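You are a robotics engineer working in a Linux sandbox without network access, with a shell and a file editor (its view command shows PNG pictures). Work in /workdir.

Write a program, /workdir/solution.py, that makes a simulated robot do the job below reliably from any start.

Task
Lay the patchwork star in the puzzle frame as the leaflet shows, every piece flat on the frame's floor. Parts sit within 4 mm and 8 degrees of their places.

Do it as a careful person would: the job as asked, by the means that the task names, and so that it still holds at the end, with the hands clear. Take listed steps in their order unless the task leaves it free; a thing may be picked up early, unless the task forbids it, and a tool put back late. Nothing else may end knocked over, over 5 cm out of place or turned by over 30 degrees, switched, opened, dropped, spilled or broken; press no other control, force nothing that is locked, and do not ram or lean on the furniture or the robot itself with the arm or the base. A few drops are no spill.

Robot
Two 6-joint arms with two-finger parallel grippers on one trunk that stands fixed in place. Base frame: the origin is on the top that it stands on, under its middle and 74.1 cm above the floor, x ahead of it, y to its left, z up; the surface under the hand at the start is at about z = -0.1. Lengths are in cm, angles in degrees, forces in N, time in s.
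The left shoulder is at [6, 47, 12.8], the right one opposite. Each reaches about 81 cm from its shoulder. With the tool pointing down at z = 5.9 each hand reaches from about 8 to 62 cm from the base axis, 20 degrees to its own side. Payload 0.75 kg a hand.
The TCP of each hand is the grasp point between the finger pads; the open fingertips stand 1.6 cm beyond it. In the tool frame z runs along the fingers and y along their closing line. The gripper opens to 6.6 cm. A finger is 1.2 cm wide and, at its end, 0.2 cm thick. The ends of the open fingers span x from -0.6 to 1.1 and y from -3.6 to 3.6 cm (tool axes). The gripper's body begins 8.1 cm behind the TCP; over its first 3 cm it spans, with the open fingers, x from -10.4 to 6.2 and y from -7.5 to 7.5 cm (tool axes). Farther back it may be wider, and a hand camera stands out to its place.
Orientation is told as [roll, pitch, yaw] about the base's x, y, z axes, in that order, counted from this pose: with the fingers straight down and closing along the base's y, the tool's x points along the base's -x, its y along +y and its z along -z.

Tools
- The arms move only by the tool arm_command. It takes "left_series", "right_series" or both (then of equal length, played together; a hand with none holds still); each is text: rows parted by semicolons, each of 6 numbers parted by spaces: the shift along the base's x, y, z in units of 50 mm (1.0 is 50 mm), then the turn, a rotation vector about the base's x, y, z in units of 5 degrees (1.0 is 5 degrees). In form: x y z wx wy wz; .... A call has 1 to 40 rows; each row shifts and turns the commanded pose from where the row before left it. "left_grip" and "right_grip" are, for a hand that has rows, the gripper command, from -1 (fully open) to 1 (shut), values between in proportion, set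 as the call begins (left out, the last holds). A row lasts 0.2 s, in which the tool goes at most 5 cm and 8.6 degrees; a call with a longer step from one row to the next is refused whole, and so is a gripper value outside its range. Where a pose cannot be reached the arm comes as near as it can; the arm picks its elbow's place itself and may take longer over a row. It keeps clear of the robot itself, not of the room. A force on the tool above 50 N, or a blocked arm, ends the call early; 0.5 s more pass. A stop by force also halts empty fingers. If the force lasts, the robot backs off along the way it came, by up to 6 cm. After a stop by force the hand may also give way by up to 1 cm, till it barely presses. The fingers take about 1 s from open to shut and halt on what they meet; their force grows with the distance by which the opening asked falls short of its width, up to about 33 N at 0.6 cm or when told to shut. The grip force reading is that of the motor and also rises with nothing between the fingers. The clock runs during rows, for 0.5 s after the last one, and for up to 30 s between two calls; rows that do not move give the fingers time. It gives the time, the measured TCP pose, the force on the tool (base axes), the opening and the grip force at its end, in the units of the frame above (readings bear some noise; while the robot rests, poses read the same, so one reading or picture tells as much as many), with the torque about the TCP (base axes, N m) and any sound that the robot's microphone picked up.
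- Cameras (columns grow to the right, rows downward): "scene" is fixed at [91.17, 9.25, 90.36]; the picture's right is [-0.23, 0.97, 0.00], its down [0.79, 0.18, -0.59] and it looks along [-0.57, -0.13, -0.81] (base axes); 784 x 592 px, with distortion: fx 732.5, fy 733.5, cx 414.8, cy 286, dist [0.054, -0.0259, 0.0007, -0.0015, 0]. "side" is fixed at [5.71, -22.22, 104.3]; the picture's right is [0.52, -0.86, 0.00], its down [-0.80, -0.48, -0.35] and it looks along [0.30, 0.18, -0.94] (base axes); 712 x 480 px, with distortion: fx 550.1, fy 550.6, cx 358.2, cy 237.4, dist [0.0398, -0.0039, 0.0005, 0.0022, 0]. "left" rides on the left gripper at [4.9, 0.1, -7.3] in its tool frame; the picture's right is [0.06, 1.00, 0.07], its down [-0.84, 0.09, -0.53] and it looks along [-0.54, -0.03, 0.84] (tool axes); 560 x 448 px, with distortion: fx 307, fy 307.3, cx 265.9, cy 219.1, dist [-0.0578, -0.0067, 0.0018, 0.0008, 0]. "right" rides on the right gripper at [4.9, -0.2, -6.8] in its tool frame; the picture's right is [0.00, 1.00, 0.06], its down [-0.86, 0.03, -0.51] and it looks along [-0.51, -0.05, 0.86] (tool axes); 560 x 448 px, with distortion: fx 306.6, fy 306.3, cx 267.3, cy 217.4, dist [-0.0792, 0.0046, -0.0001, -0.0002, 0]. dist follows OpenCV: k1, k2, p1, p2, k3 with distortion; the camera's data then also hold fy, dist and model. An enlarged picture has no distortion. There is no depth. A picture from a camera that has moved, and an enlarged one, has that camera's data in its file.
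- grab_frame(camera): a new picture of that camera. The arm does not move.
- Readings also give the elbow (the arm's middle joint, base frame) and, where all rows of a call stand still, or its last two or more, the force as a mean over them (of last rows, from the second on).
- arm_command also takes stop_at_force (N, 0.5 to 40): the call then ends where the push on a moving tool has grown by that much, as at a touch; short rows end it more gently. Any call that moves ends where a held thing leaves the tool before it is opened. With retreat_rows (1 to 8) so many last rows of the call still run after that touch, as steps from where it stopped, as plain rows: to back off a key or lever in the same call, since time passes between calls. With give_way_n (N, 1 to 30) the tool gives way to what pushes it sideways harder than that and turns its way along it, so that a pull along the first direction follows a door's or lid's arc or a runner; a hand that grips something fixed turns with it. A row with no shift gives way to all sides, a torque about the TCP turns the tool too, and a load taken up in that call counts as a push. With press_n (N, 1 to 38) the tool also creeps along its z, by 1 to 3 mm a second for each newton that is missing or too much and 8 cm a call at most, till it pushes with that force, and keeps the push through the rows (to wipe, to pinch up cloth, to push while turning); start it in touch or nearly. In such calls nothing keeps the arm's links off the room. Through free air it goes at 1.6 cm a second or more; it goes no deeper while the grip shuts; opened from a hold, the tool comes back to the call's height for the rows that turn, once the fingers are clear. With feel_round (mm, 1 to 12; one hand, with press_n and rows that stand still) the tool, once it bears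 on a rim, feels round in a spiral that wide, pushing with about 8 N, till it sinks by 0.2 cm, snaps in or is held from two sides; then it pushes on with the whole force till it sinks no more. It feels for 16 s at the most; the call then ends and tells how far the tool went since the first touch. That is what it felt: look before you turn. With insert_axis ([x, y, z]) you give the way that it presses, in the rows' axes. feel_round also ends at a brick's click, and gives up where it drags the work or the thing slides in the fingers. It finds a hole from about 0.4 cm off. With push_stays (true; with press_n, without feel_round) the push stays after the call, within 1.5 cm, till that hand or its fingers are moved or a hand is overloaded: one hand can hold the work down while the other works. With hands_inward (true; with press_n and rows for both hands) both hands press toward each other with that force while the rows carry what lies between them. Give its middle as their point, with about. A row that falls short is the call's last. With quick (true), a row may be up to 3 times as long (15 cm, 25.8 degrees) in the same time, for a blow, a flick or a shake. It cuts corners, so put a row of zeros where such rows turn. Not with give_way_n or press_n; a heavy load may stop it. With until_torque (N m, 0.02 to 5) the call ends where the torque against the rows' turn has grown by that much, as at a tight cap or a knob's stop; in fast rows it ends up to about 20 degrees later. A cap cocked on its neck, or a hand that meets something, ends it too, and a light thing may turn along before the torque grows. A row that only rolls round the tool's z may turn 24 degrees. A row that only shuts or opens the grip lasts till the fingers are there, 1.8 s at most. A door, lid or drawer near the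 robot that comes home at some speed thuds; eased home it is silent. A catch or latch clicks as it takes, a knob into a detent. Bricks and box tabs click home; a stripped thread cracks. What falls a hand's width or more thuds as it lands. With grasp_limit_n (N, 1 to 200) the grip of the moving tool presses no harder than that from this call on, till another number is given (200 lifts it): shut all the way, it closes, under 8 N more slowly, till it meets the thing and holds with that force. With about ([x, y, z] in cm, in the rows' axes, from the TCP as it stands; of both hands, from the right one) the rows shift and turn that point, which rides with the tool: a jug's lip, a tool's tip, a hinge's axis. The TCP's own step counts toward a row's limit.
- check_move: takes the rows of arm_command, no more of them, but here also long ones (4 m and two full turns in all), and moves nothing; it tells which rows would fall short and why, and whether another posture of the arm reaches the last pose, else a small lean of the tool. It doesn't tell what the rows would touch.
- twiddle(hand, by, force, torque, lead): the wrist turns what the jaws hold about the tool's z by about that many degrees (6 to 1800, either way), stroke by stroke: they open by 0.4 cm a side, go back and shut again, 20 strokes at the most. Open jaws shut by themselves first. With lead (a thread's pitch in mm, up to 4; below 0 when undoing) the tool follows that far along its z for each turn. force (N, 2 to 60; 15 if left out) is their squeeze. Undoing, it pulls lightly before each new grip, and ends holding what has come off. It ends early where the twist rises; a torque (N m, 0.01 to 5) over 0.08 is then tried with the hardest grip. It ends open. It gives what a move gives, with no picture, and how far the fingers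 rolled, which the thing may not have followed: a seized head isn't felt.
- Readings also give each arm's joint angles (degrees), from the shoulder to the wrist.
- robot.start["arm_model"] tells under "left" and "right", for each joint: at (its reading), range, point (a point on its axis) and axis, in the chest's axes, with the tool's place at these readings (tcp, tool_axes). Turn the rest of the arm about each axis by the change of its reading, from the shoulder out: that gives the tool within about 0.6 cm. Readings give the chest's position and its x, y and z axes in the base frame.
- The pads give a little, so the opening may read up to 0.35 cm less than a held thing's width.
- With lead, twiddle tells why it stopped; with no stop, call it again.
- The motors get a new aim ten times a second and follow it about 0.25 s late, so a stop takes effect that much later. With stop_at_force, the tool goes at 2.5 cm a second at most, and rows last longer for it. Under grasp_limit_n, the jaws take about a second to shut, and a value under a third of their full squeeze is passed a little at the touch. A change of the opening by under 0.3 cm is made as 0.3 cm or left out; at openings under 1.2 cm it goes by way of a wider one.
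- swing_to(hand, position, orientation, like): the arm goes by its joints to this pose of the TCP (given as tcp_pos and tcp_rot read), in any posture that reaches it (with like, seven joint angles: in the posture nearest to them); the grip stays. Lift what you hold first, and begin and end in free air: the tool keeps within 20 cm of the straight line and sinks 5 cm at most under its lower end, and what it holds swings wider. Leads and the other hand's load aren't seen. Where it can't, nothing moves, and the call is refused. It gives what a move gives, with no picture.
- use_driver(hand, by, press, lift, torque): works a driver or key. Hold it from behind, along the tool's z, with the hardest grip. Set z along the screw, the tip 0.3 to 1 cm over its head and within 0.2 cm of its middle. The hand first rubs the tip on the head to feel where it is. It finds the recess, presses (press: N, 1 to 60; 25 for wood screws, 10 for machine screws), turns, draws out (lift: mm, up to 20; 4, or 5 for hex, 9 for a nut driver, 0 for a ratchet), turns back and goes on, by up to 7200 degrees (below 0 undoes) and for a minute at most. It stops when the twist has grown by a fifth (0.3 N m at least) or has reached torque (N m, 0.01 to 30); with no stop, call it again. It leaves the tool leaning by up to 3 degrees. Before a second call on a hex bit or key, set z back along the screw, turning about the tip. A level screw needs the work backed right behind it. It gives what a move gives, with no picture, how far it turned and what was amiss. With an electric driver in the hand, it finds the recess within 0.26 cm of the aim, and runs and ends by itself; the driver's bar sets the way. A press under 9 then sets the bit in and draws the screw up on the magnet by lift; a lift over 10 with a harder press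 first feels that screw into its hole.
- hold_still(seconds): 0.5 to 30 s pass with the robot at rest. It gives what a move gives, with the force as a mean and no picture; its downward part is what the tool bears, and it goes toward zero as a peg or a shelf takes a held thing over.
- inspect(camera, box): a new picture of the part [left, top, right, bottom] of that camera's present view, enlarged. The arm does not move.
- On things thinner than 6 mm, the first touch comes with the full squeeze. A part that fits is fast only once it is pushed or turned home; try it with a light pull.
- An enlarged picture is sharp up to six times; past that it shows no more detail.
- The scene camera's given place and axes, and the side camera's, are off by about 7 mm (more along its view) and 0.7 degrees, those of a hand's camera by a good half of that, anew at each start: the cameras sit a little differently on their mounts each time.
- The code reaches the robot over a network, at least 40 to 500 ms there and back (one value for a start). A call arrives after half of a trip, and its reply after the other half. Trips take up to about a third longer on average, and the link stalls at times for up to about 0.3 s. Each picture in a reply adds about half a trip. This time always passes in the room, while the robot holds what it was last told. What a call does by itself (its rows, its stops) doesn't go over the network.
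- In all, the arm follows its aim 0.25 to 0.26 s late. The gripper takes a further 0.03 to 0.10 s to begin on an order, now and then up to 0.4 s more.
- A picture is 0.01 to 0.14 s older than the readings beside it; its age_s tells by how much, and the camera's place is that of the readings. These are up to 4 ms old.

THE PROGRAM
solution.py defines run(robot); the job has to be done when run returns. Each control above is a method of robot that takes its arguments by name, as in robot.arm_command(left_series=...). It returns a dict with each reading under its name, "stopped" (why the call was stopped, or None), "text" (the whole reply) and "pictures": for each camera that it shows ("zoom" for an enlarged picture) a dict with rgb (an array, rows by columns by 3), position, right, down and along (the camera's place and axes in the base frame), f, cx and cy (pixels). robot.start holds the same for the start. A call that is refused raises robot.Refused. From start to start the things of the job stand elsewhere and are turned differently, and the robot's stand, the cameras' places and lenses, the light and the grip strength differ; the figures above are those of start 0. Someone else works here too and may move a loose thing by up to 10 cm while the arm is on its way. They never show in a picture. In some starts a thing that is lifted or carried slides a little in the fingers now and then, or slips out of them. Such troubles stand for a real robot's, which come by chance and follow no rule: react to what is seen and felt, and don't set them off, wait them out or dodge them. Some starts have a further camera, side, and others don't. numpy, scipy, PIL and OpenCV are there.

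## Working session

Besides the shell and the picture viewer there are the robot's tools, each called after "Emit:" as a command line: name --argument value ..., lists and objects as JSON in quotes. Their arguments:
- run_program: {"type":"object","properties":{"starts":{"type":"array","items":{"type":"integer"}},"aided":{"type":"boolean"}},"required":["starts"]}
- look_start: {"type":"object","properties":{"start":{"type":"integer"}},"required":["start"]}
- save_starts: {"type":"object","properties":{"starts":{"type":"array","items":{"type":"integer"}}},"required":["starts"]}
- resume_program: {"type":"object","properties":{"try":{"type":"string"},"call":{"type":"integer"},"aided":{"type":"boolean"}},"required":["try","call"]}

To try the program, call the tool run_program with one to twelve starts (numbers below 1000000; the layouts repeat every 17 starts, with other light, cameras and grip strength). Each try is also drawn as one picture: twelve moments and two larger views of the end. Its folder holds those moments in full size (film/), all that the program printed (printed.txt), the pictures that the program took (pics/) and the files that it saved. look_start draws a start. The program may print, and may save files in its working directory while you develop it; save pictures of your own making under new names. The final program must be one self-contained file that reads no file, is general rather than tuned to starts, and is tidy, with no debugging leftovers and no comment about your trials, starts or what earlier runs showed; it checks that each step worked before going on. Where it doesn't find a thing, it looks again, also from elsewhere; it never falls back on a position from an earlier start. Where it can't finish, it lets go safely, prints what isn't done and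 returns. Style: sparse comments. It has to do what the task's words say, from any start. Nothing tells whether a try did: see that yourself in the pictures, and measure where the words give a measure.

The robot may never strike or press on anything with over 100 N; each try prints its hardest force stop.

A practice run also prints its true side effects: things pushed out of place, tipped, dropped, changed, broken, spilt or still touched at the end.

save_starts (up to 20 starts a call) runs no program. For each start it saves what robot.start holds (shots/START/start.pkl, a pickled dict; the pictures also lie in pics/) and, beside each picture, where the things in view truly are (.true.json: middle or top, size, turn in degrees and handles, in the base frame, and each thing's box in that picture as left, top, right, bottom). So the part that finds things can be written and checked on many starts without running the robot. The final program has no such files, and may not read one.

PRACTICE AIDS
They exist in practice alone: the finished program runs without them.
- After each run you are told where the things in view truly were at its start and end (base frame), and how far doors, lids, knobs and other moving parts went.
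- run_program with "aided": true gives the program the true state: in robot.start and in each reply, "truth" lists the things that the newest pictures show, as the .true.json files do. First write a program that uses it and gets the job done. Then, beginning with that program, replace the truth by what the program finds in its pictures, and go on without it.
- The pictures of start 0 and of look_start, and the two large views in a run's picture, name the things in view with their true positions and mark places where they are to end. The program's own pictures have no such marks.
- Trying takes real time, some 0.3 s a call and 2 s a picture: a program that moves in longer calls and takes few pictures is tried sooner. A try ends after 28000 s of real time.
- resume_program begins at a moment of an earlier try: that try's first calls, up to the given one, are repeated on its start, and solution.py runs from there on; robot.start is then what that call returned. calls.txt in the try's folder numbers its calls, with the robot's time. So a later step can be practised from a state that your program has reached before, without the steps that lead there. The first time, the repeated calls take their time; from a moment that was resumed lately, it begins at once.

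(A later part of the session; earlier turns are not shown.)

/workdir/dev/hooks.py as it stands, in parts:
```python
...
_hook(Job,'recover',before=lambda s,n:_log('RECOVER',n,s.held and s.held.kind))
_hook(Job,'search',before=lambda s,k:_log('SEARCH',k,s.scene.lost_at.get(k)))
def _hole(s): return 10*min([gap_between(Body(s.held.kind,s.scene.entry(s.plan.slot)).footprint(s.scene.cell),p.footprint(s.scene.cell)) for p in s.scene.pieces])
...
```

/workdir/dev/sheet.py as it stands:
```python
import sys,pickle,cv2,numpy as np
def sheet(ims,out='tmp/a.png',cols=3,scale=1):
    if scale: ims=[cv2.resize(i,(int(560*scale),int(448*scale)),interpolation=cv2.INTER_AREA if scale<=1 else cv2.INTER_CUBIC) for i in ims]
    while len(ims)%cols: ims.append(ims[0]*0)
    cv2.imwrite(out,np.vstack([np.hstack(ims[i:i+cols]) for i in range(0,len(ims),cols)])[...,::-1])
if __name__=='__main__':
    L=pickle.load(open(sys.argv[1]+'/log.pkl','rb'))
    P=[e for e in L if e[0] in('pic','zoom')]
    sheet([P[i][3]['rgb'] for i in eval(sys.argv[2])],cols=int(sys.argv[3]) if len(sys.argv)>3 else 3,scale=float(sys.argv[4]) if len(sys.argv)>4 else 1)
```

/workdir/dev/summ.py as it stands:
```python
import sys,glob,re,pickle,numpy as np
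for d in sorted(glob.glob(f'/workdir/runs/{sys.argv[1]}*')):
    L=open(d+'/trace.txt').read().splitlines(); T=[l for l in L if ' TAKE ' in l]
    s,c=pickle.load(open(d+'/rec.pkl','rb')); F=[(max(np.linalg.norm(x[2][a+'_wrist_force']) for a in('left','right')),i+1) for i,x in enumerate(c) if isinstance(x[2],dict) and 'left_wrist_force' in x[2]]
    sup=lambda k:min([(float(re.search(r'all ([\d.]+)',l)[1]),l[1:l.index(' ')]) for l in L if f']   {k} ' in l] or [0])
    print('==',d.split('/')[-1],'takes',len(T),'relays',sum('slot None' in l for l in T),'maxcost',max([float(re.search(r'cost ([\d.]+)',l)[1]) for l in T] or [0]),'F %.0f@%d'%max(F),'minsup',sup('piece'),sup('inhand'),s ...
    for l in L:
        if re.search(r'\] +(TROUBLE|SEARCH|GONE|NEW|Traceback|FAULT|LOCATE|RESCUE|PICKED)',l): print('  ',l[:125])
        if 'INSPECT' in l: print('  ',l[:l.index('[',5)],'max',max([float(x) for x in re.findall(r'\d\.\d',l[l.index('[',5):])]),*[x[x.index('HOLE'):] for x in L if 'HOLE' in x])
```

Emit:
run_program --starts '[38,39,40,41,42,43,44,45,46,47,48,49]'

```text
start 38: the program ran to its end; ended at 1568 s after 772 calls; force stops 0; side effects: none; picture: runs/025_start38/film.png
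truly, at the start (base frame, cm): puzzle frame middle [35.9, 0.0, 0.7], turned -86.0 degrees; large square middle [43.6, -23.1, 1.5], turned 81.0 degrees; red triangle middle [23.4, 34.7, 1.5], turned -57.0 degrees; red triangle middle [47.7, -34.6, 1.5], turned -76.0 degrees; red triangle middle [43.2, 19.3, 1.5], turned -131.0 degrees; red triangle middle [48.8, -37.2, 1.5], turned 110.0 degrees; blue triangle middle [28.5, 20.1, 1.5], turned 4.0 degrees; blue triangle middle [33.7, 39.2, 1.5], turned 11.0 degrees; blue triangle middle [34.0, 31.8, 1.5], turned 44.0 degrees; blue triangle middle [42.0, 31.3, 1.5], turned 41.0 degrees; large triangle middle [13.3, -21.1, 1.0], turned 144.0 degrees; large triangle middle [26.2, -40.3, 1.5], turned 144.0 degrees; large triangle middle [36.3, -25.9, 1.5], turned -43.0 degrees; large triangle middle [34.0, -40.2, 1.5], turned -170.0 degrees; small square middle [10.2, 12.9, 1.0], turned -70.0 degrees; small square middle [32.4, 22.8, 1.5], turned 59.0 degrees
truly, at the end (base frame, cm): puzzle frame middle [35.6, 0.1, 0.7], turned -86.0 degrees; large square middle [35.5, 0.0, 2.3], turned 94.0 degrees; red triangle middle [33.0, 6.6, 2.3], turned 4.0 degrees; red triangle middle [38.3, -6.4, 2.3], turned -176.0 degrees; red triangle middle [42.0, 2.8, 2.3], turned -86.0 degrees; red triangle middle [29.1, -2.6, 2.3], turned 94.0 degrees; blue triangle middle [33.7, -6.7, 2.3], turned -86.0 degrees; blue triangle middle [42.4, -1.6, 2.3], turned 3.0 degrees; blue triangle middle [28.8, 1.8, 2.3], turned -175.0 degrees; blue triangle middle [37.5, 6.9, 2.3], turned 95.0 degrees; large triangle middle [35.0, 8.9, 2.3], turned 49.0 degrees; large triangle middle [26.8, -0.6, 2.3], turned 139.0 degrees; large triangle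 middle [44.4, 0.9, 2.3], turned -41.0 degrees; large triangle middle [36.3, -8.7, 2.3], turned -131.0 degrees; small square middle [29.4, -7.0, 2.3], turned -86.0 degrees; small square middle [28.5, 6.3, 2.3], turned 94.0 degrees
The star is laid.

start 39: the program ran to its end; ended at 1786 s after 766 calls; force stops 0; side effects: none; picture: runs/025_start39/film.png
truly, at the start (base frame, cm): puzzle frame middle [35.2, -15.5, 0.9], turned -90.0 degrees; large square middle [38.5, -38.7, 1.7], turned 172.0 degrees; red triangle middle [34.1, 23.7, 1.7], turned -169.0 degrees; red triangle middle [39.7, 15.9, 1.7], turned 131.0 degrees; red triangle middle [31.4, 9.8, 1.7], turned 72.0 degrees; red triangle middle [41.1, -53.5, 1.7], turned 81.0 degrees; blue triangle middle [16.9, 5.0, 1.2], turned -35.0 degrees; blue triangle middle [38.8, 24.0, 1.7], turned 134.0 degrees; blue triangle middle [46.3, 15.2, 1.7], turned 144.0 degrees; blue triangle middle [40.6, -49.3, 1.7], turned -128.0 degrees; large triangle middle [13.0, -30.5, 1.2], turned -51.0 degrees; large triangle middle [19.8, -52.8, 1.7], turned 153.0 degrees; large triangle middle [25.8, -36.7, 1.7], turned 55.0 degrees; large triangle middle [25.6, -51.9, 1.7], turned 114.0 degrees; small square middle [44.6, 4.7, 1.7], turned 114.0 degrees; small square middle [37.5, 7.7, 1.7], turned 22.0 degrees
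truly, at the end (base frame, cm): puzzle frame middle [35.0, -15.6, 0.9], turned -90.0 degrees; large square middle [38.5, -38.7, 1.7], turned 172.0 degrees; red triangle middle [34.1, 23.7, 1.7], turned -169.0 degrees; red triangle middle [39.7, 15.9, 1.7], turned 131.0 degrees; red triangle middle [31.4, 9.8, 1.7], turned 72.0 degrees; red triangle middle [41.1, -53.5, 1.7], turned 81.0 degrees; blue triangle middle [16.9, 5.0, 1.2], turned -35.0 degrees; blue triangle middle [38.8, 24.0, 1.7], turned 134.0 degrees; blue triangle middle [46.3, 15.2, 1.7], turned 144.0 degrees; blue triangle middle [40.6, -49.3, 1.7], turned -128.0 degrees; large triangle middle [13.0, -30.5, 1.2], turned -51.0 degrees; large triangle middle [19.8, -52.8, 1.7], turned 153.0 degrees; large triangle middle [25.8, -36.7, 1.7], turned 55.0 degrees; large triangle middle [25.6, -51.9, 1.7], turned 114.0 degrees; small square middle [41.7, -22.3, 2.6], turned 0.0 degrees; small square middle [41.8, -8.9, 2.6], turned 0.0 degrees
Not finished: a white piece is not to be found. Pieces not in place: {'white': 4, 'red': 4, 'blue': 4, 'yellow': 1}.

start 40: the program ran to its end; ended at 1572 s after 789 calls; force stops 0; side effects: none; picture: runs/025_start40/film.png
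truly, at the start (base frame, cm): puzzle frame middle [36.7, -7.5, 0.3], turned -79.0 degrees; large square middle [38.8, -32.4, 1.0], turned -146.0 degrees; red triangle middle [15.3, 20.1, 0.6], turned 82.0 degrees; red triangle middle [44.8, 16.3, 1.0], turned 94.0 degrees; red triangle middle [39.3, 33.1, 1.0], turned -170.0 degrees; red triangle middle [38.6, -47.7, 1.0], turned 98.0 degrees; blue triangle middle [29.1, 16.8, 1.0], turned 77.0 degrees; blue triangle middle [38.2, 26.4, 1.0], turned -81.0 degrees; blue triangle middle [45.1, 22.8, 1.0], turned 20.0 degrees; blue triangle middle [40.6, -42.7, 1.0], turned 173.0 degrees; large triangle middle [24.3, -29.9, 1.0], turned -32.0 degrees; large triangle middle [22.1, -42.2, 1.0], turned -65.0 degrees; large triangle middle [28.4, -30.1, 1.0], turned 164.0 degrees; large triangle middle [27.2, -40.0, 1.0], turned 96.0 degrees; small square middle [30.4, 23.2, 1.0], turned 176.0 degrees; small square middle [38.9, 16.5, 1.0], turned 52.0 degrees
truly, at the end (base frame, cm): puzzle frame middle [36.4, -7.0, 0.3], turned -80.0 degrees; large square middle [36.3, -7.1, 1.9], turned -80.0 degrees; red triangle middle [32.9, -1.0, 1.9], turned 10.0 degrees; red triangle middle [30.2, -10.5, 1.9], turned 101.0 degrees; red triangle middle [42.6, -3.6, 1.9], turned -79.0 degrees; red triangle middle [39.8, -13.2, 1.9], turned -168.0 degrees; blue triangle middle [29.4, -6.0, 1.9], turned -171.0 degrees; blue triangle middle [43.4, -8.1, 1.9], turned 9.0 degrees; blue triangle middle [37.5, -0.1, 1.9], turned 100.0 degrees; blue triangle middle [35.3, -14.0, 1.9], turned -80.0 degrees; large triangle middle [45.1, -5.4, 1.9], turned -35.0 degrees; large triangle middle [34.7, 1.6, 1.9], turned 55.0 degrees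; large triangle middle [37.9, -15.7, 1.9], turned -125.0 degrees; large triangle middle [27.7, -8.7, 1.9], turned 145.0 degrees; small square middle [28.7, -1.7, 1.9], turned -170.0 degrees; small square middle [41.8, 0.7, 1.9], turned 10.0 degrees
The star is laid.

start 41: the program ran to its end; ended at 6774 s after 3854 calls; force stops 0; side effects: none; picture: runs/025_start41/film.png
truly, at the start (base frame, cm): puzzle frame middle [25.9, 6.8, 0.5], turned 8.0 degrees; large square middle [43.8, -24.5, 1.2], turned 66.0 degrees; red triangle middle [39.8, 28.3, 1.2], turned 25.0 degrees; red triangle middle [39.4, 35.7, 1.2], turned 177.0 degrees; red triangle middle [33.0, 45.8, 1.2], turned 45.0 degrees; red triangle middle [36.4, -38.3, 1.2], turned 67.0 degrees; blue triangle middle [26.5, 44.3, 1.2], turned 100.0 degrees; blue triangle middle [25.1, 29.3, 1.2], turned -177.0 degrees; blue triangle middle [31.7, -34.7, 1.2], turned -176.0 degrees; blue triangle middle [32.6, 36.3, 1.2], turned 117.0 degrees; large triangle middle [27.2, -16.4, 1.2], turned -28.0 degrees; large triangle middle [20.1, -26.8, 1.2], turned 143.0 degrees; large triangle middle [32.0, -20.0, 1.2], turned 114.0 degrees; large triangle middle [26.2, -29.4, 1.2], turned 113.0 degrees; small square middle [27.2, 36.0, 1.2], turned -96.0 degrees; small square middle [33.0, 30.2, 1.2], turned 22.0 degrees
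truly, at the end (base frame, cm): puzzle frame middle [26.1, 6.6, 0.5], turned 8.0 degrees; large square middle [26.2, 6.6, 2.1], turned -172.0 degrees; red triangle middle [32.3, 9.8, 2.1], turned -82.0 degrees; red triangle middle [28.9, 0.4, 2.1], turned -172.0 degrees; red triangle middle [22.8, 12.8, 2.1], turned 8.0 degrees; red triangle middle [19.8, 3.4, 2.1], turned 99.0 degrees; blue triangle middle [27.1, 13.3, 2.1], turned 98.0 degrees; blue triangle middle [19.2, 7.8, 2.1], turned -172.0 degrees; blue triangle middle [24.7, -0.3, 2.1], turned -82.0 degrees; blue triangle middle [32.8, 5.6, 2.1], turned 8.0 degrees; large triangle middle [27.1, -2.1, 2.1], turned -127.0 degrees; large triangle middle [17.4, 5.3, 2.1], turned 143.0 degrees; large triangle middle [34.7, 8.0, 2.1], turned -37.0 degrees; large triangle middle [24.7, 15.2, 2.1], turned 53.0 degrees; small square middle [18.6, 12.1, 2.1], turned -82.0 degrees; small square middle [31.6, 14.0, 2.1], turned 8.0 degrees
The star is laid.

start 42: the program ran to its end; ended at 1707 s after 804 calls; force stops 0; side effects: none; picture: runs/025_start42/film.png
truly, at the start (base frame, cm): puzzle frame middle [37.0, 8.6, 1.1], turned -94.0 degrees; large square middle [44.6, -18.7, 1.9], turned 91.0 degrees; red triangle middle [25.5, 27.5, 1.9], turned 87.0 degrees; red triangle middle [35.9, 34.6, 1.9], turned -159.0 degrees; red triangle middle [43.5, 30.0, 1.9], turned -6.0 degrees; red triangle middle [48.1, -35.4, 1.9], turned 85.0 degrees; blue triangle middle [26.6, 47.5, 1.9], turned 42.0 degrees; blue triangle middle [36.6, 46.0, 1.9], turned -158.0 degrees; blue triangle middle [44.0, 35.4, 1.9], turned -23.0 degrees; blue triangle middle [48.1, -30.0, 1.9], turned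 -128.0 degrees; large triangle middle [15.9, -17.0, 1.4], turned -12.0 degrees; large triangle middle [10.4, -28.2, 1.4], turned -4.0 degrees; large triangle middle [36.5, -20.5, 1.9], turned -42.0 degrees; large triangle middle [32.8, -31.7, 1.9], turned -174.0 degrees; small square middle [26.1, 38.4, 1.9], turned 83.0 degrees; small square middle [34.3, 30.5, 1.9], turned 177.0 degrees
truly, at the end (base frame, cm): puzzle frame middle [36.8, 7.7, 1.1], turned -94.0 degrees; large square middle [36.7, 7.7, 2.9], turned 176.0 degrees; red triangle middle [29.4, 5.9, 2.9], turned 86.0 degrees; red triangle middle [44.2, 9.7, 2.9], turned -94.0 degrees; red triangle middle [34.8, 15.1, 2.9], turned -4.0 degrees; red triangle middle [38.6, 0.2, 2.9], turned 177.0 degrees; blue triangle middle [39.8, 14.8, 2.9], turned 84.0 degrees; blue triangle middle [29.7, 10.8, 2.9], turned 176.0 degrees; blue triangle middle [43.8, 4.8, 2.9], turned -4.0 degrees; blue triangle middle [33.8, 0.6, 2.9], turned -94.0 degrees; large triangle middle [37.3, 17.3, 2.9], turned 41.0 degrees; large triangle middle [46.3, 7.0, 2.9], turned -49.0 degrees; large triangle middle [36.0, -1.9, 2.9], turned -139.0 degrees; large triangle middle [27.2, 8.6, 2.9], turned 131.0 degrees; small square middle [43.5, 0.0, 2.9], turned -94.0 degrees; small square middle [30.1, 15.4, 2.9], turned 176.0 degrees
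The star is laid.

start 43: the program ran to its end; ended at 1732 s after 752 calls; force stops 0; side effects: none; picture: runs/025_start43/film.png
truly, at the start (base frame, cm): puzzle frame middle [36.7, 5.5, 0.7], turned -88.0 degrees; large square middle [40.7, -19.3, 1.5], turned 122.0 degrees; red triangle middle [16.5, 24.9, 1.1], turned -124.0 degrees; red triangle middle [36.1, 43.8, 1.5], turned -89.0 degrees; red triangle middle [30.7, 27.5, 1.5], turned 2.0 degrees; red triangle middle [46.1, 33.6, 1.5], turned -120.0 degrees; blue triangle middle [38.5, 36.3, 1.5], turned 158.0 degrees; blue triangle middle [47.6, 26.0, 1.5], turned -27.0 degrees; blue triangle middle [44.4, -28.2, 1.5], turned -98.0 degrees; blue triangle middle [42.4, -34.9, 1.5], turned 106.0 degrees; large triangle middle [9.1, -31.3, 1.1], turned -160.0 degrees; large triangle middle [26.7, -33.6, 1.5], turned -49.0 degrees; large triangle middle [28.4, -16.1, 1.5], turned 75.0 degrees; large triangle middle [33.4, -30.2, 1.5], turned -50.0 degrees; small square middle [28.5, 35.0, 1.5], turned 173.0 degrees; small square middle [38.7, 23.6, 1.5], turned 0.0 degrees
truly, at the end (base frame, cm): puzzle frame middle [36.4, 5.8, 0.7], turned -88.0 degrees; large square middle [36.4, 5.8, 2.6], turned 91.0 degrees; red triangle middle [29.3, 3.0, 2.6], turned 92.0 degrees; red triangle middle [43.6, 8.6, 2.6], turned -88.0 degrees; red triangle middle [33.6, 13.0, 2.6], turned 2.0 degrees; red triangle middle [39.2, -1.3, 2.6], turned -178.0 degrees; blue triangle middle [38.7, 13.1, 2.6], turned 91.0 degrees; blue triangle middle [43.7, 3.6, 2.6], turned 2.0 degrees; blue triangle middle [34.1, -1.5, 2.6], turned -88.0 degrees; blue triangle middle [29.0, 8.1, 2.6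], turned -179.0 degrees; large triangle middle [35.9, 15.4, 2.6], turned 47.0 degrees; large triangle middle [46.0, 6.2, 2.6], turned -43.0 degrees; large triangle middle [26.8, 5.3, 2.6], turned 137.0 degrees; large triangle middle [36.8, -3.7, 2.6], turned -133.0 degrees; small square middle [28.9, 12.8, 2.6], turned -178.0 degrees; small square middle [29.5, -1.6, 2.6], turned 2.0 degrees
The star is laid.

start 44: the program ran to its end; ended at 1389 s after 706 calls; force stops 0; side effects: none; picture: runs/025_start44/film.png
truly, at the start (base frame, cm): puzzle frame middle [35.6, -5.2, 1.1], turned -100.0 degrees; large square middle [40.5, -28.5, 1.9], turned 98.0 degrees; red triangle middle [42.0, 24.1, 1.9], turned 126.0 degrees; red triangle middle [36.8, 24.4, 1.9], turned 86.0 degrees; red triangle middle [27.0, 35.0, 1.9], turned -106.0 degrees; red triangle middle [40.6, -46.3, 1.9], turned 98.0 degrees; blue triangle middle [16.4, 11.8, 1.4], turned -87.0 degrees; blue triangle middle [33.0, 32.9, 1.9], turned 149.0 degrees; blue triangle middle [46.4, 16.9, 1.9], turned -22.0 degrees; blue triangle middle [43.9, -39.8, 1.9], turned -123.0 degrees; large triangle middle [8.8, -19.4, 1.4], turned 58.0 degrees; large triangle middle [8.7, -30.6, 1.4], turned 167.0 degrees; large triangle middle [31.0, -30.1, 1.9], turned -11.0 degrees; large triangle middle [25.3, -42.3, 1.9], turned 26.0 degrees; small square middle [27.7, 25.6, 1.9], turned -139.0 degrees; small square middle [33.8, 16.4, 1.9], turned 108.0 degrees
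truly, at the end (base frame, cm): puzzle frame middle [35.2, -5.3, 1.1], turned -100.0 degrees; large square middle [35.2, -5.4, 2.8], turned 80.0 degrees; red triangle middle [42.7, -4.1, 2.8], turned -100.0 degrees; red triangle middle [27.7, -6.3, 2.8], turned 82.0 degrees; red triangle middle [34.0, 2.1, 2.8], turned -11.0 degrees; red triangle middle [36.4, -12.7, 2.8], turned 170.0 degrees; blue triangle middle [31.8, -11.9, 2.8], turned -100.0 degrees; blue triangle middle [28.7, -1.5, 2.8], turned 170.0 degrees; blue triangle middle [38.8, 1.3, 2.8], turned 80.0 degrees; blue triangle middle [41.8, -8.9, 2.8], turned -11.0 degrees; large triangle middle [36.7, 4.0, 2.8], turned 34.0 degrees; large triangle middle [33.7, -14.6, 2.8], turned -145.0 degrees; large triangle middle [44.5, -6.9, 2.8], turned -55.0 degrees; large triangle middle [26.0, -3.4, 2.8], turned 125.0 degrees; small square middle [26.9, -11.0, 2.8], turned -100.0 degrees; small square middle [29.5, 3.0, 2.8], turned 80.0 degrees
The star is laid.

start 45: the program ran to its end; ended at 1383 s after 725 calls; force stops 0; side effects: none; picture: runs/025_start45/film.png
truly, at the start (base frame, cm): puzzle frame middle [36.0, 1.9, 0.7], turned -175.0 degrees; large square middle [46.0, -27.2, 1.5], turned -125.0 degrees; red triangle middle [42.9, 22.4, 1.5], turned -102.0 degrees; red triangle middle [43.9, 30.2, 1.5], turned 148.0 degrees; red triangle middle [30.4, 38.5, 1.5], turned -67.0 degrees; red triangle middle [45.7, -44.2, 1.5], turned 81.0 degrees; blue triangle middle [29.1, 21.3, 1.5], turned -7.0 degrees; blue triangle middle [22.3, 39.0, 1.5], turned 62.0 degrees; blue triangle middle [34.7, 29.3, 1.5], turned 8.0 degrees; blue triangle middle [46.1, -37.6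, 1.5], turned -118.0 degrees; large triangle middle [20.8, -26.2, 1.0], turned -31.0 degrees; large triangle middle [27.3, -40.5, 1.5], turned -35.0 degrees; large triangle middle [33.6, -29.6, 1.5], turned -141.0 degrees; large triangle middle [35.9, -38.9, 1.5], turned -79.0 degrees; small square middle [23.1, 29.8, 1.5], turned -179.0 degrees; small square middle [35.2, 22.7, 1.5], turned 69.0 degrees
truly, at the end (base frame, cm): puzzle frame middle [35.9, 1.9, 0.7], turned -176.0 degrees; large square middle [35.8, 1.9, 2.4], turned -86.0 degrees; red triangle middle [42.4, 4.7, 2.4], turned -85.0 degrees; red triangle middle [29.4, -0.9, 2.4], turned 94.0 degrees; red triangle middle [33.1, 8.4, 2.4], turned 4.0 degrees; red triangle middle [38.7, -4.5, 2.4], turned -176.0 degrees; blue triangle middle [29.1, 3.7, 2.4], turned -175.0 degrees; blue triangle middle [37.6, 8.7, 2.4], turned 93.0 degrees; blue triangle middle [42.7, 0.1, 2.4], turned 5.0 degrees; blue triangle middle [34.1, -4.9, 2.4], turned -85.0 degrees; large triangle middle [35.1, 10.7, 2.4], turned 49.0 degrees; large triangle middle [44.7, 2.5, 2.4], turned -41.0 degrees; large triangle middle [27.1, 1.4, 2.4], turned 139.0 degrees; large triangle middle [36.8, -6.9, 2.4], turned -131.0 degrees; small square middle [28.8, 8.0, 2.4], turned -176.0 degrees; small square middle [29.7, -5.2, 2.4], turned 94.0 degrees
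The star is laid.

start 46: the program ran to its end; ended at 1640 s after 878 calls; force stops 0; side effects: none; picture: runs/025_start46/film.png
truly, at the start (base frame, cm): puzzle frame middle [41.5, -9.2, 0.1], turned -106.0 degrees; large square middle [47.0, -34.2, 0.9], turned 25.0 degrees; red triangle middle [27.7, 32.7, 0.9], turned 127.0 degrees; red triangle middle [40.8, 29.6, 0.9], turned -116.0 degrees; red triangle middle [48.3, 13.5, 0.9], turned -137.0 degrees; red triangle middle [51.0, -49.4, 0.9], turned -67.0 degrees; blue triangle middle [29.8, 13.9, 0.9], turned 46.0 degrees; blue triangle middle [37.3, 23.6, 0.9], turned 168.0 degrees; blue triangle middle [47.5, 21.6, 0.9], turned -161.0 degrees; blue triangle middle [51.5, -41.0, 0.9], turned -82.0 degrees; large triangle middle [14.5, -23.1, 0.4], turned 136.0 degrees; large triangle middle [29.8, -47.8, 0.9], turned 111.0 degrees; large triangle middle [37.2, -34.3, 0.9], turned -154.0 degrees; large triangle middle [36.0, -46.5, 0.9], turned 161.0 degrees; small square middle [29.0, 21.5, 0.9], turned 9.0 degrees; small square middle [36.7, 13.5, 0.9], turned 75.0 degrees
truly, at the end (base frame, cm): puzzle frame middle [40.9, -8.4, 0.1], turned -106.0 degrees; large square middle [40.9, -8.4, 1.7], turned -16.0 degrees; red triangle middle [47.6, -8.1, 1.7], turned -106.0 degrees; red triangle middle [34.2, -8.8, 1.7], turned 75.0 degrees; red triangle middle [40.6, -1.7, 1.7], turned -16.0 degrees; red triangle middle [41.3, -15.1, 1.7], turned 164.0 degrees; blue triangle middle [46.5, -12.3, 1.7], turned -16.0 degrees; blue triangle middle [35.4, -4.7, 1.7], turned 164.0 degrees; blue triangle middle [44.8, -2.9, 1.7], turned 74.0 degrees; blue triangle middle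 [37.1, -14.0, 1.7], turned -105.0 degrees; large triangle middle [32.8, -6.1, 1.7], turned 119.0 degrees; large triangle middle [43.2, -0.3, 1.7], turned 29.0 degrees; large triangle middle [38.7, -16.6, 1.7], turned -151.0 degrees; large triangle middle [49.1, -10.7, 1.7], turned -61.0 degrees; small square middle [33.1, -12.8, 1.7], turned -16.0 degrees; small square middle [36.5, -0.7, 1.7], turned 74.0 degrees
The star is laid.

start 47: the program ran to its end; ended at 1406 s after 764 calls; force stops 0; side effects: none; picture: runs/025_start47/film.png
truly, at the start (base frame, cm): puzzle frame middle [38.0, 0.9, 0.5], turned -85.0 degrees; large square middle [40.2, -19.9, 1.3], turned 90.0 degrees; red triangle middle [25.9, 38.1, 1.3], turned -105.0 degrees; red triangle middle [33.3, 33.8, 1.3], turned 38.0 degrees; red triangle middle [32.2, 37.9, 1.3], turned 99.0 degrees; red triangle middle [44.5, -37.6, 1.3], turned -71.0 degrees; blue triangle middle [12.1, 21.0, 0.8], turned -35.0 degrees; blue triangle middle [46.1, 22.8, 1.3], turned -54.0 degrees; blue triangle middle [40.9, 30.1, 1.3], turned 39.0 degrees; blue triangle middle [44.2, -29.8, 1.3], turned -103.0 degrees; large triangle middle [9.2, -19.4, 0.8], turned 122.0 degrees; large triangle middle [20.7, -35.5, 1.3], turned 120.0 degrees; large triangle middle [29.2, -22.3, 1.3], turned 146.0 degrees; large triangle middle [33.4, -35.8, 1.3], turned -56.0 degrees; small square middle [22.6, 31.0, 1.3], turned 27.0 degrees; small square middle [36.6, 20.7, 1.3], turned -35.0 degrees
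truly, at the end (base frame, cm): puzzle frame middle [37.8, 0.8, 0.5], turned -86.0 degrees; large square middle [37.8, 0.8, 2.2], turned 95.0 degrees; red triangle middle [31.3, -2.0, 2.2], turned 93.0 degrees; red triangle middle [35.1, 7.4, 2.2], turned 4.0 degrees; red triangle middle [44.3, 3.7, 2.2], turned -86.0 degrees; red triangle middle [40.6, -5.7, 2.2], turned -175.0 degrees; blue triangle middle [31.0, 2.5, 2.2], turned -177.0 degrees; blue triangle middle [44.7, -1.0, 2.2], turned 4.0 degrees; blue triangle middle [39.7, 7.7, 2.2], turned 94.0 degrees; blue triangle middle [36.1, -6.0, 2.2], turned -86.0 degrees; large triangle middle [28.9, 0.1, 2.2], turned 139.0 degrees; large triangle middle [46.7, 1.6, 2.2], turned -41.0 degrees; large triangle middle [37.1, 9.7, 2.2], turned 49.0 degrees; large triangle middle [38.4, -8.0, 2.2], turned -131.0 degrees; small square middle [30.8, 7.0, 2.2], turned 4.0 degrees; small square middle [31.6, -6.3, 2.2], turned 4.0 degrees
The star is laid.

start 48: the program ran to its end; ended at 1609 s after 860 calls; force stops 0; side effects: none; picture: runs/025_start48/film.png
truly, at the start (base frame, cm): puzzle frame middle [39.2, 1.5, 0.7], turned -174.0 degrees; large square middle [46.1, -20.4, 1.6], turned 96.0 degrees; red triangle middle [24.1, 35.9, 1.6], turned -88.0 degrees; red triangle middle [35.5, 31.0, 1.6], turned -88.0 degrees; red triangle middle [27.2, 20.5, 1.6], turned 3.0 degrees; red triangle middle [47.7, -35.2, 1.6], turned 95.0 degrees; blue triangle middle [44.4, 21.9, 1.6], turned 96.0 degrees; blue triangle middle [31.9, 37.3, 1.6], turned 81.0 degrees; blue triangle middle [41.2, 28.6, 1.6], turned 121.0 degrees; blue triangle middle [48.5, -30.4, 1.6], turned -164.0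 degrees; large triangle middle [14.9, -31.9, 1.0], turned 175.0 degrees; large triangle middle [26.7, -32.9, 1.6], turned 163.0 degrees; large triangle middle [31.4, -24.6, 1.6], turned -166.0 degrees; large triangle middle [33.4, -34.8, 1.6], turned 107.0 degrees; small square middle [24.1, 27.8, 1.6], turned 19.0 degrees; small square middle [36.5, 19.9, 1.6], turned 179.0 degrees
truly, at the end (base frame, cm): puzzle frame middle [39.2, 2.0, 0.7], turned -176.0 degrees; large square middle [39.1, 2.1, 2.5], turned 95.0 degrees; red triangle middle [32.4, -1.0, 2.5], turned 94.0 degrees; red triangle middle [45.9, 4.9, 2.5], turned -86.0 degrees; red triangle middle [36.3, 8.8, 2.5], turned 4.0 degrees; red triangle middle [42.1, -4.8, 2.5], turned -175.0 degrees; blue triangle middle [41.0, 9.2, 2.5], turned 93.0 degrees; blue triangle middle [46.3, 0.3, 2.5], turned 4.0 degrees; blue triangle middle [32.0, 3.6, 2.5], turned -176.0 degrees; blue triangle middle [37.2, -5.1, 2.5], turned -86.0 degrees; large triangle middle [48.3, 2.8, 2.5], turned -41.0 degrees; large triangle middle [30.0, 1.1, 2.5], turned 139.0 degrees; large triangle middle [39.7, -7.2, 2.5], turned -131.0 degrees; large triangle middle [38.4, 11.2, 2.5], turned 49.0 degrees; small square middle [31.7, 8.4, 2.5], turned 4.0 degrees; small square middle [32.7, -5.5, 2.5], turned -176.0 degrees
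The star is laid.

start 49: the program ran to its end; ended at 1949 s after 927 calls; force stops 0; side effects: none; picture: runs/025_start49/film.png
truly, at the start (base frame, cm): puzzle frame middle [36.2, -11.5, 0.9], turned 7.0 degrees; large square middle [45.2, -32.4, 1.7], turned 92.0 degrees; red triangle middle [35.9, 22.7, 1.7], turned -88.0 degrees; red triangle middle [47.2, 21.2, 1.7], turned 173.0 degrees; red triangle middle [44.0, 13.8, 1.7], turned 132.0 degrees; red triangle middle [46.5, -49.4, 1.7], turned 126.0 degrees; blue triangle middle [27.3, 13.9, 1.7], turned 109.0 degrees; blue triangle middle [35.5, 30.0, 1.7], turned 146.0 degrees; blue triangle middle [26.3, 30.4, 1.7], turned -21.0 degrees; blue triangle middle [48.9, -41.6, 1.7], turned -88.0 degrees; large triangle middle [28.7, -36.0, 1.7], turned -35.0 degrees; large triangle middle [30.3, -47.8, 1.7], turned -62.0 degrees; large triangle middle [32.2, -34.4, 1.7], turned 137.0 degrees; large triangle middle [36.3, -47.8, 1.7], turned -34.0 degrees; small square middle [27.7, 21.4, 1.7], turned 92.0 degrees; small square middle [37.9, 14.0, 1.7], turned 153.0 degrees
truly, at the end (base frame, cm): puzzle frame middle [36.0, -11.1, 0.9], turned 7.0 degrees; large square middle [36.1, -11.1, 2.7], turned 96.0 degrees; red triangle middle [42.8, -7.7, 2.7], turned -83.0 degrees; red triangle middle [29.3, -14.4, 2.7], turned 97.0 degrees; red triangle middle [32.7, -4.4, 2.7], turned 7.0 degrees; red triangle middle [39.3, -18.0, 2.7], turned -172.0 degrees; blue triangle middle [43.5, -12.7, 2.7], turned 5.0 degrees; blue triangle middle [28.7, -9.5, 2.7], turned -173.0 degrees; blue triangle middle [37.2, -3.8, 2.7], turned 96.0 degrees; blue triangle middle [34.5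, -18.5, 2.7], turned -83.0 degrees; large triangle middle [34.6, -1.8, 2.7], turned 52.0 degrees; large triangle middle [37.1, -20.5, 2.7], turned -128.0 degrees; large triangle middle [26.7, -12.2, 2.7], turned 142.0 degrees; large triangle middle [45.4, -9.8, 2.7], turned -38.0 degrees; small square middle [28.1, -4.9, 2.7], turned 97.0 degrees; small square middle [42.2, -3.2, 2.7], turned -173.0 degrees
The star is laid.
```

```bash
cd /workdir && cp -r src src_v5 && sed -i "s/_log('SEARCH',k,s.scene.lost_at.get(k))/_log('SEARCH',k,*list(s.scene.lost_at[k])[:1])/" dev/hooks.py; python dev/summ.py 025 > tmp/s.txt; awk '/^==/{n=0} n++<9' tmp/s.txt | cut -c1-135
```

```text
== 025_start38 takes 22 relays 0 maxcost 1.77 F 8@323 minsup (0.78, '238') (0.78, '448') (0.87, '374') first red pieces 17 [772 1567s] 
   [770 1556s] INSPECT True  max 2.6 HOLE 1.2 HOLE 0.2 HOLE 1.4
== 025_start39 takes 5 relays 0 maxcost 2.57 F 10@152 minsup (0.98, '219') (0.97, '223') (0.99, '202') first red pieces 16 [766 1786s] 
   [239 483s] SEARCH white deque([], maxlen=2)
   [314 666s] TROUBLE a white piece is not to be found
   [327 692s]   LOCATE white [ 34.89 -15.89   1.12] False q 0.00 0.00 0 False
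   [327 692s] SEARCH white deque([], maxlen=2)
   [404 888s] TROUBLE a white piece is not to be found
   [417 914s]   LOCATE white [ 34.91 -15.89   1.12] False q 0.00 0.00 0 False
   [417 914s] SEARCH white deque([], maxlen=2)
   [494 1109s] TROUBLE a white piece is not to be found
== 025_start40 takes 21 relays 2 maxcost 2.88 F 10@413 minsup (0.86, '72') (0.86, '76') (0.94, '79') first red pieces 17 [789 1572s] re
   [135 332s] TROUBLE the piece is not where it was
   [142 351s]   NEW green (37.21 19.27 0.42 y52 t0.1)
   [142 351s]   GONE green (38.90 16.57 0.39 y52 t0.2)
   [788 1563s] INSPECT True  max 2.3 HOLE 1.3 HOLE 1.3
== 025_start41 takes 30 relays 0 maxcost 2.38 F 13@1160 minsup (0.96, '674') (0.82, '310') (0.0, '3173') first red pieces 17 [3854 6774
   [838 1831s] TROUBLE the piece does not go down into its place
   [975 2038s] TROUBLE the place is out of reach with this grip
   [1081 2206s] TROUBLE the piece does not go down into its place
   [1201 2405s] TROUBLE the piece does not go down into its place
   [1315 2582s] TROUBLE the piece does not go down into its place
   [1404 2727s] TROUBLE the place is out of reach with this grip
   [1564 2983s] TROUBLE the piece does not go down into its place
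   [1710 3203s] TROUBLE the piece does not go down into its place
== 025_start42 takes 21 relays 2 maxcost 2.93 F 12@693 minsup (0.91, '622') (0.78, '593') (0.87, '149') first red pieces 17 [804 1706s]
   [802 1695s] INSPECT True  max 2.7 HOLE 1.2
== 025_start43 takes 21 relays 3 maxcost 2.93 F 9@431 minsup (0.95, '143') (0.94, '654') (0.52, '40') first red pieces 17 [752 1732s] r
   [369 846s] TROUBLE the piece is not where it was
   [376 872s]   NEW white (32.34 -33.64 1.19 y-50 t0.0)
   [376 872s]   GONE white (25.99 -33.00 1.15 y-49 t0.1)
   [750 1720s] INSPECT True  max 2.9 HOLE 1.3
== 025_start44 takes 18 relays 0 maxcost 1.67 F 10@429 minsup (0.8, '487') (0.73, '603') (0.89, '235') first red pieces 17 [706 1388s] 
   [134 316s] TROUBLE the piece is not where it was
   [142 343s]   GONE green (43.25 33.72 1.51 y44 t0.2)
   [142 343s]   NEW green (38.30 30.84 1.46 y45 t0.3)
   [704 1378s] INSPECT True  max 2.7 HOLE 1.3
== 025_start45 takes 18 relays 0 maxcost 2.03 F 8@265 minsup (0.83, '623') (0.87, '630') (0.92, '254') first red pieces 17 [725 1383s] 
   [710 1317s] INSPECT False  max 2.5 HOLE 1.3 HOLE 1.4
   [724 1374s] INSPECT True  max 2.4 HOLE 1.3 HOLE 1.4
== 025_start46 takes 24 relays 4 maxcost 3.42 F 10@482 minsup (0.89, '106') (0.79, '279') (0.86, '864') first red pieces 17 [878 1640s]
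   [871 1613s] INSPECT False  max 1.9 HOLE 1.4 HOLE 1.3
   [877 1631s] INSPECT True  max 2.7 HOLE 1.4 HOLE 1.3
== 025_start47 takes 20 relays 0 maxcost 2.25 F 8@341 minsup (0.95, '293') (0.86, '355') (0.95, '732') first red pieces 17 [764 1406s] 
   [763 1398s] INSPECT True  max 2.8 HOLE 1.4 HOLE 1.5 HOLE 1.4
== 025_start48 takes 23 relays 2 maxcost 3.3 F 8@306 minsup (0.85, '437') (0.67, '525') (0.92, '502') first red pieces 17 [860 1609s] r
   [322 608s] TROUBLE the piece is not where it was
   [330 632s]   NEW white (32.81 -28.80 1.22 y108 t0.1)
   [330 632s]   GONE white (35.14 -35.33 0.99 y108 t0.1)
   [483 884s] TROUBLE the fingers did not get round the knob
   [496 910s]   LOCATE white [46.86  3.61  1.04] (47.06 3.05 1.98 y-40 t2.4) q 0.63 0.95 129 
   [504 923s]   LOCATE white [47.06  4.05  1.05] (46.99 3.05 1.97 y-40 t4.2) q 0.62 0.89 129 
   [858 1597s] INSPECT True  max 2.9 HOLE 0.8 HOLE 1.5
== 025_start49 takes 23 relays 4 maxcost 2.65 F 15@808 minsup (0.8, '248') (0.85, '860') (0.9, '196') first red pieces 17 [927 1949s] r
   [926 1941s] INSPECT True  max 3.1 HOLE 1.3 HOLE 1.5
```

```bash
cd /workdir && grep -h "TAKE\|LAID\|HOLE" runs/025_start41/trace.txt | sed -n '33,60p' | cut -c1-150; cat dev/prep.py
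```

```text
[617 1405s] TAKE white left (27.23 -0.30 1.53 y-127 t0.0) -> (27.36 -0.30 1.52 y-127 t0.0) slot 6 cost 0.00 yaw 0 lean 0 
[633 1440s] LAID white moved [-0.   0.3 -0.7  0.2  0.   0.1] off [0.99 0.04 0.02 0.08] from aim 0.6 clear 1.8 open 3 known 17  frame 
[637 1455s] TAKE blue left (33.66 36.02 0.33 y117 t0.0) -> (32.46 4.82 1.52 y8 t0.0) slot 15 cost 0.41 yaw 150 lean 0 
[666 1514s] LAID blue moved [-1.1  1.3 -2.1  0.8  0.5  2.7] off [0.35 0.02 0.01 2.72] from aim 1.7 clear -0.3 open 2 known 17  frame 
[671 1533s] TAKE blue left (32.52 4.85 1.53 y11 t0.0) -> (32.48 4.83 1.53 y8 t0.0) slot 15 cost 0.00 yaw 10 lean 0 
[694 1577s] LAID blue moved [ 0.1 -0.5 -1.5  0.1 -0.1 -0.1] off [2.17 0.01 0.   0.06] from aim 1.2 clear 1.9 open 2 known 17  frame 
[697 1593s] TAKE blue right (32.75 -33.85 0.51 y-176 t0.0) -> (24.34 0.69 1.53 y-82 t0.0) slot 14 cost 0.44 yaw 60 lean 0 
[727 1658s] LAID blue moved [ 1.  -0.9 -1.1  1.3 -0.6 -0.3] off [2.02 0.04 0.02 0.19] from aim 0.2 clear 2.6 open 1 known 17  frame 
[729 1665s] TAKE yellow right (44.25 -24.33 0.48 y66 t0.1) -> (26.35 6.72 1.53 y98 t0.0) slot 16 cost 0.64 yaw -50 lean 10 
[747 1701s]   HOLE 1.4
[847 1852s]   HOLE 1.4
[986 2070s]   HOLE 1.4
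[1097 2243s] LAID yellow moved [ 2.4  0.5 -0.  -0.5 -0.   0.2] off [357.82  10.9    0.28  31.74] from aim 357.8 clear 230.4 open 1 known 17  frame 
[1099 2246s] TAKE yellow right (44.31 -24.23 0.41 y67 t0.3) -> (26.38 6.73 1.51 y99 t0.0) slot 16 cost 0.63 yaw -50 lean 10 
[1116 2281s]   HOLE 1.4
[1211 2428s]   HOLE 1.4
[1326 2609s]   HOLE 1.4
[1419 2762s] LAID yellow moved [-0.2  0.8 -1.3  0.5  0.7 -0.1] off [357.67  10.81   0.32  31.42] from aim 357.7 clear 230.5 open 1 known 17  frame 
[1421 2764s] TAKE yellow right (44.26 -24.24 0.52 y67 t0.4) -> (26.35 6.73 1.58 y99 t0.0) slot 16 cost 0.63 yaw -40 lean 10 
[1439 2802s]   HOLE 1.4
[1575 3010s]   HOLE 1.4
[1722 3232s]   HOLE 1.4
[1736 3266s] LAID yellow moved [ 0.4 -0.4 -0.9 -0.4 -0.3 -0.3] off [359.26  10.45   0.16  32.13] from aim 359.3 clear 231.9 open 1 known 17  frame 
[1738 3269s] TAKE yellow right (44.33 -24.35 0.54 y67 t0.1) -> (26.30 6.70 1.59 y99 t0.0) slot 16 cost 0.64 yaw -50 lean 10 
[1755 3304s]   HOLE 1.4
[1809 3395s]   HOLE 1.4
[1924 3572s]   HOLE 1.4
[1996 3693s] LAID yellow moved [-1.2 -0.3 -2.7 -0.4  0.2 -0.2] off [357.77  11.06   0.34  31.59] from aim 357.8 clear 230.5 open 1 known 17  frame 
import sys,glob
from replay import *
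from show import room_image
from sheet import sheet
ims=[]
for d in sorted(glob.glob(f'/workdir/runs/{sys.argv[1]}*')):
    run=d.split('/')[-1]; g=program(); S=g['Scene']
    def b(s): raise End()
    g['Job'].build=b; g['Job'].withdraw=lambda s:None
    old=g['read_leaflet']
    def rl(v):
        r=old(v); im=v.rgb.astype(np.uint8).copy(); cv2.putText(im,run+' '+(r[8].kind if r else 'none'),(5,440),0,.8,(255,255,0),2)
        if 'leaf' in sys.argv: ims.append(im)
        return r
    g['read_leaflet']=rl
    replay(run,None,g)
    print(run,g['Counter'](p.kind for p in g['_G']['job'].scene.pieces)==g['COUNTS'])
    if 'room' in sys.argv: ims.append(room_image(g['_G']['job']))
if ims: sheet(ims,'../tmp/a.png',cols=4,scale=0.75)
```

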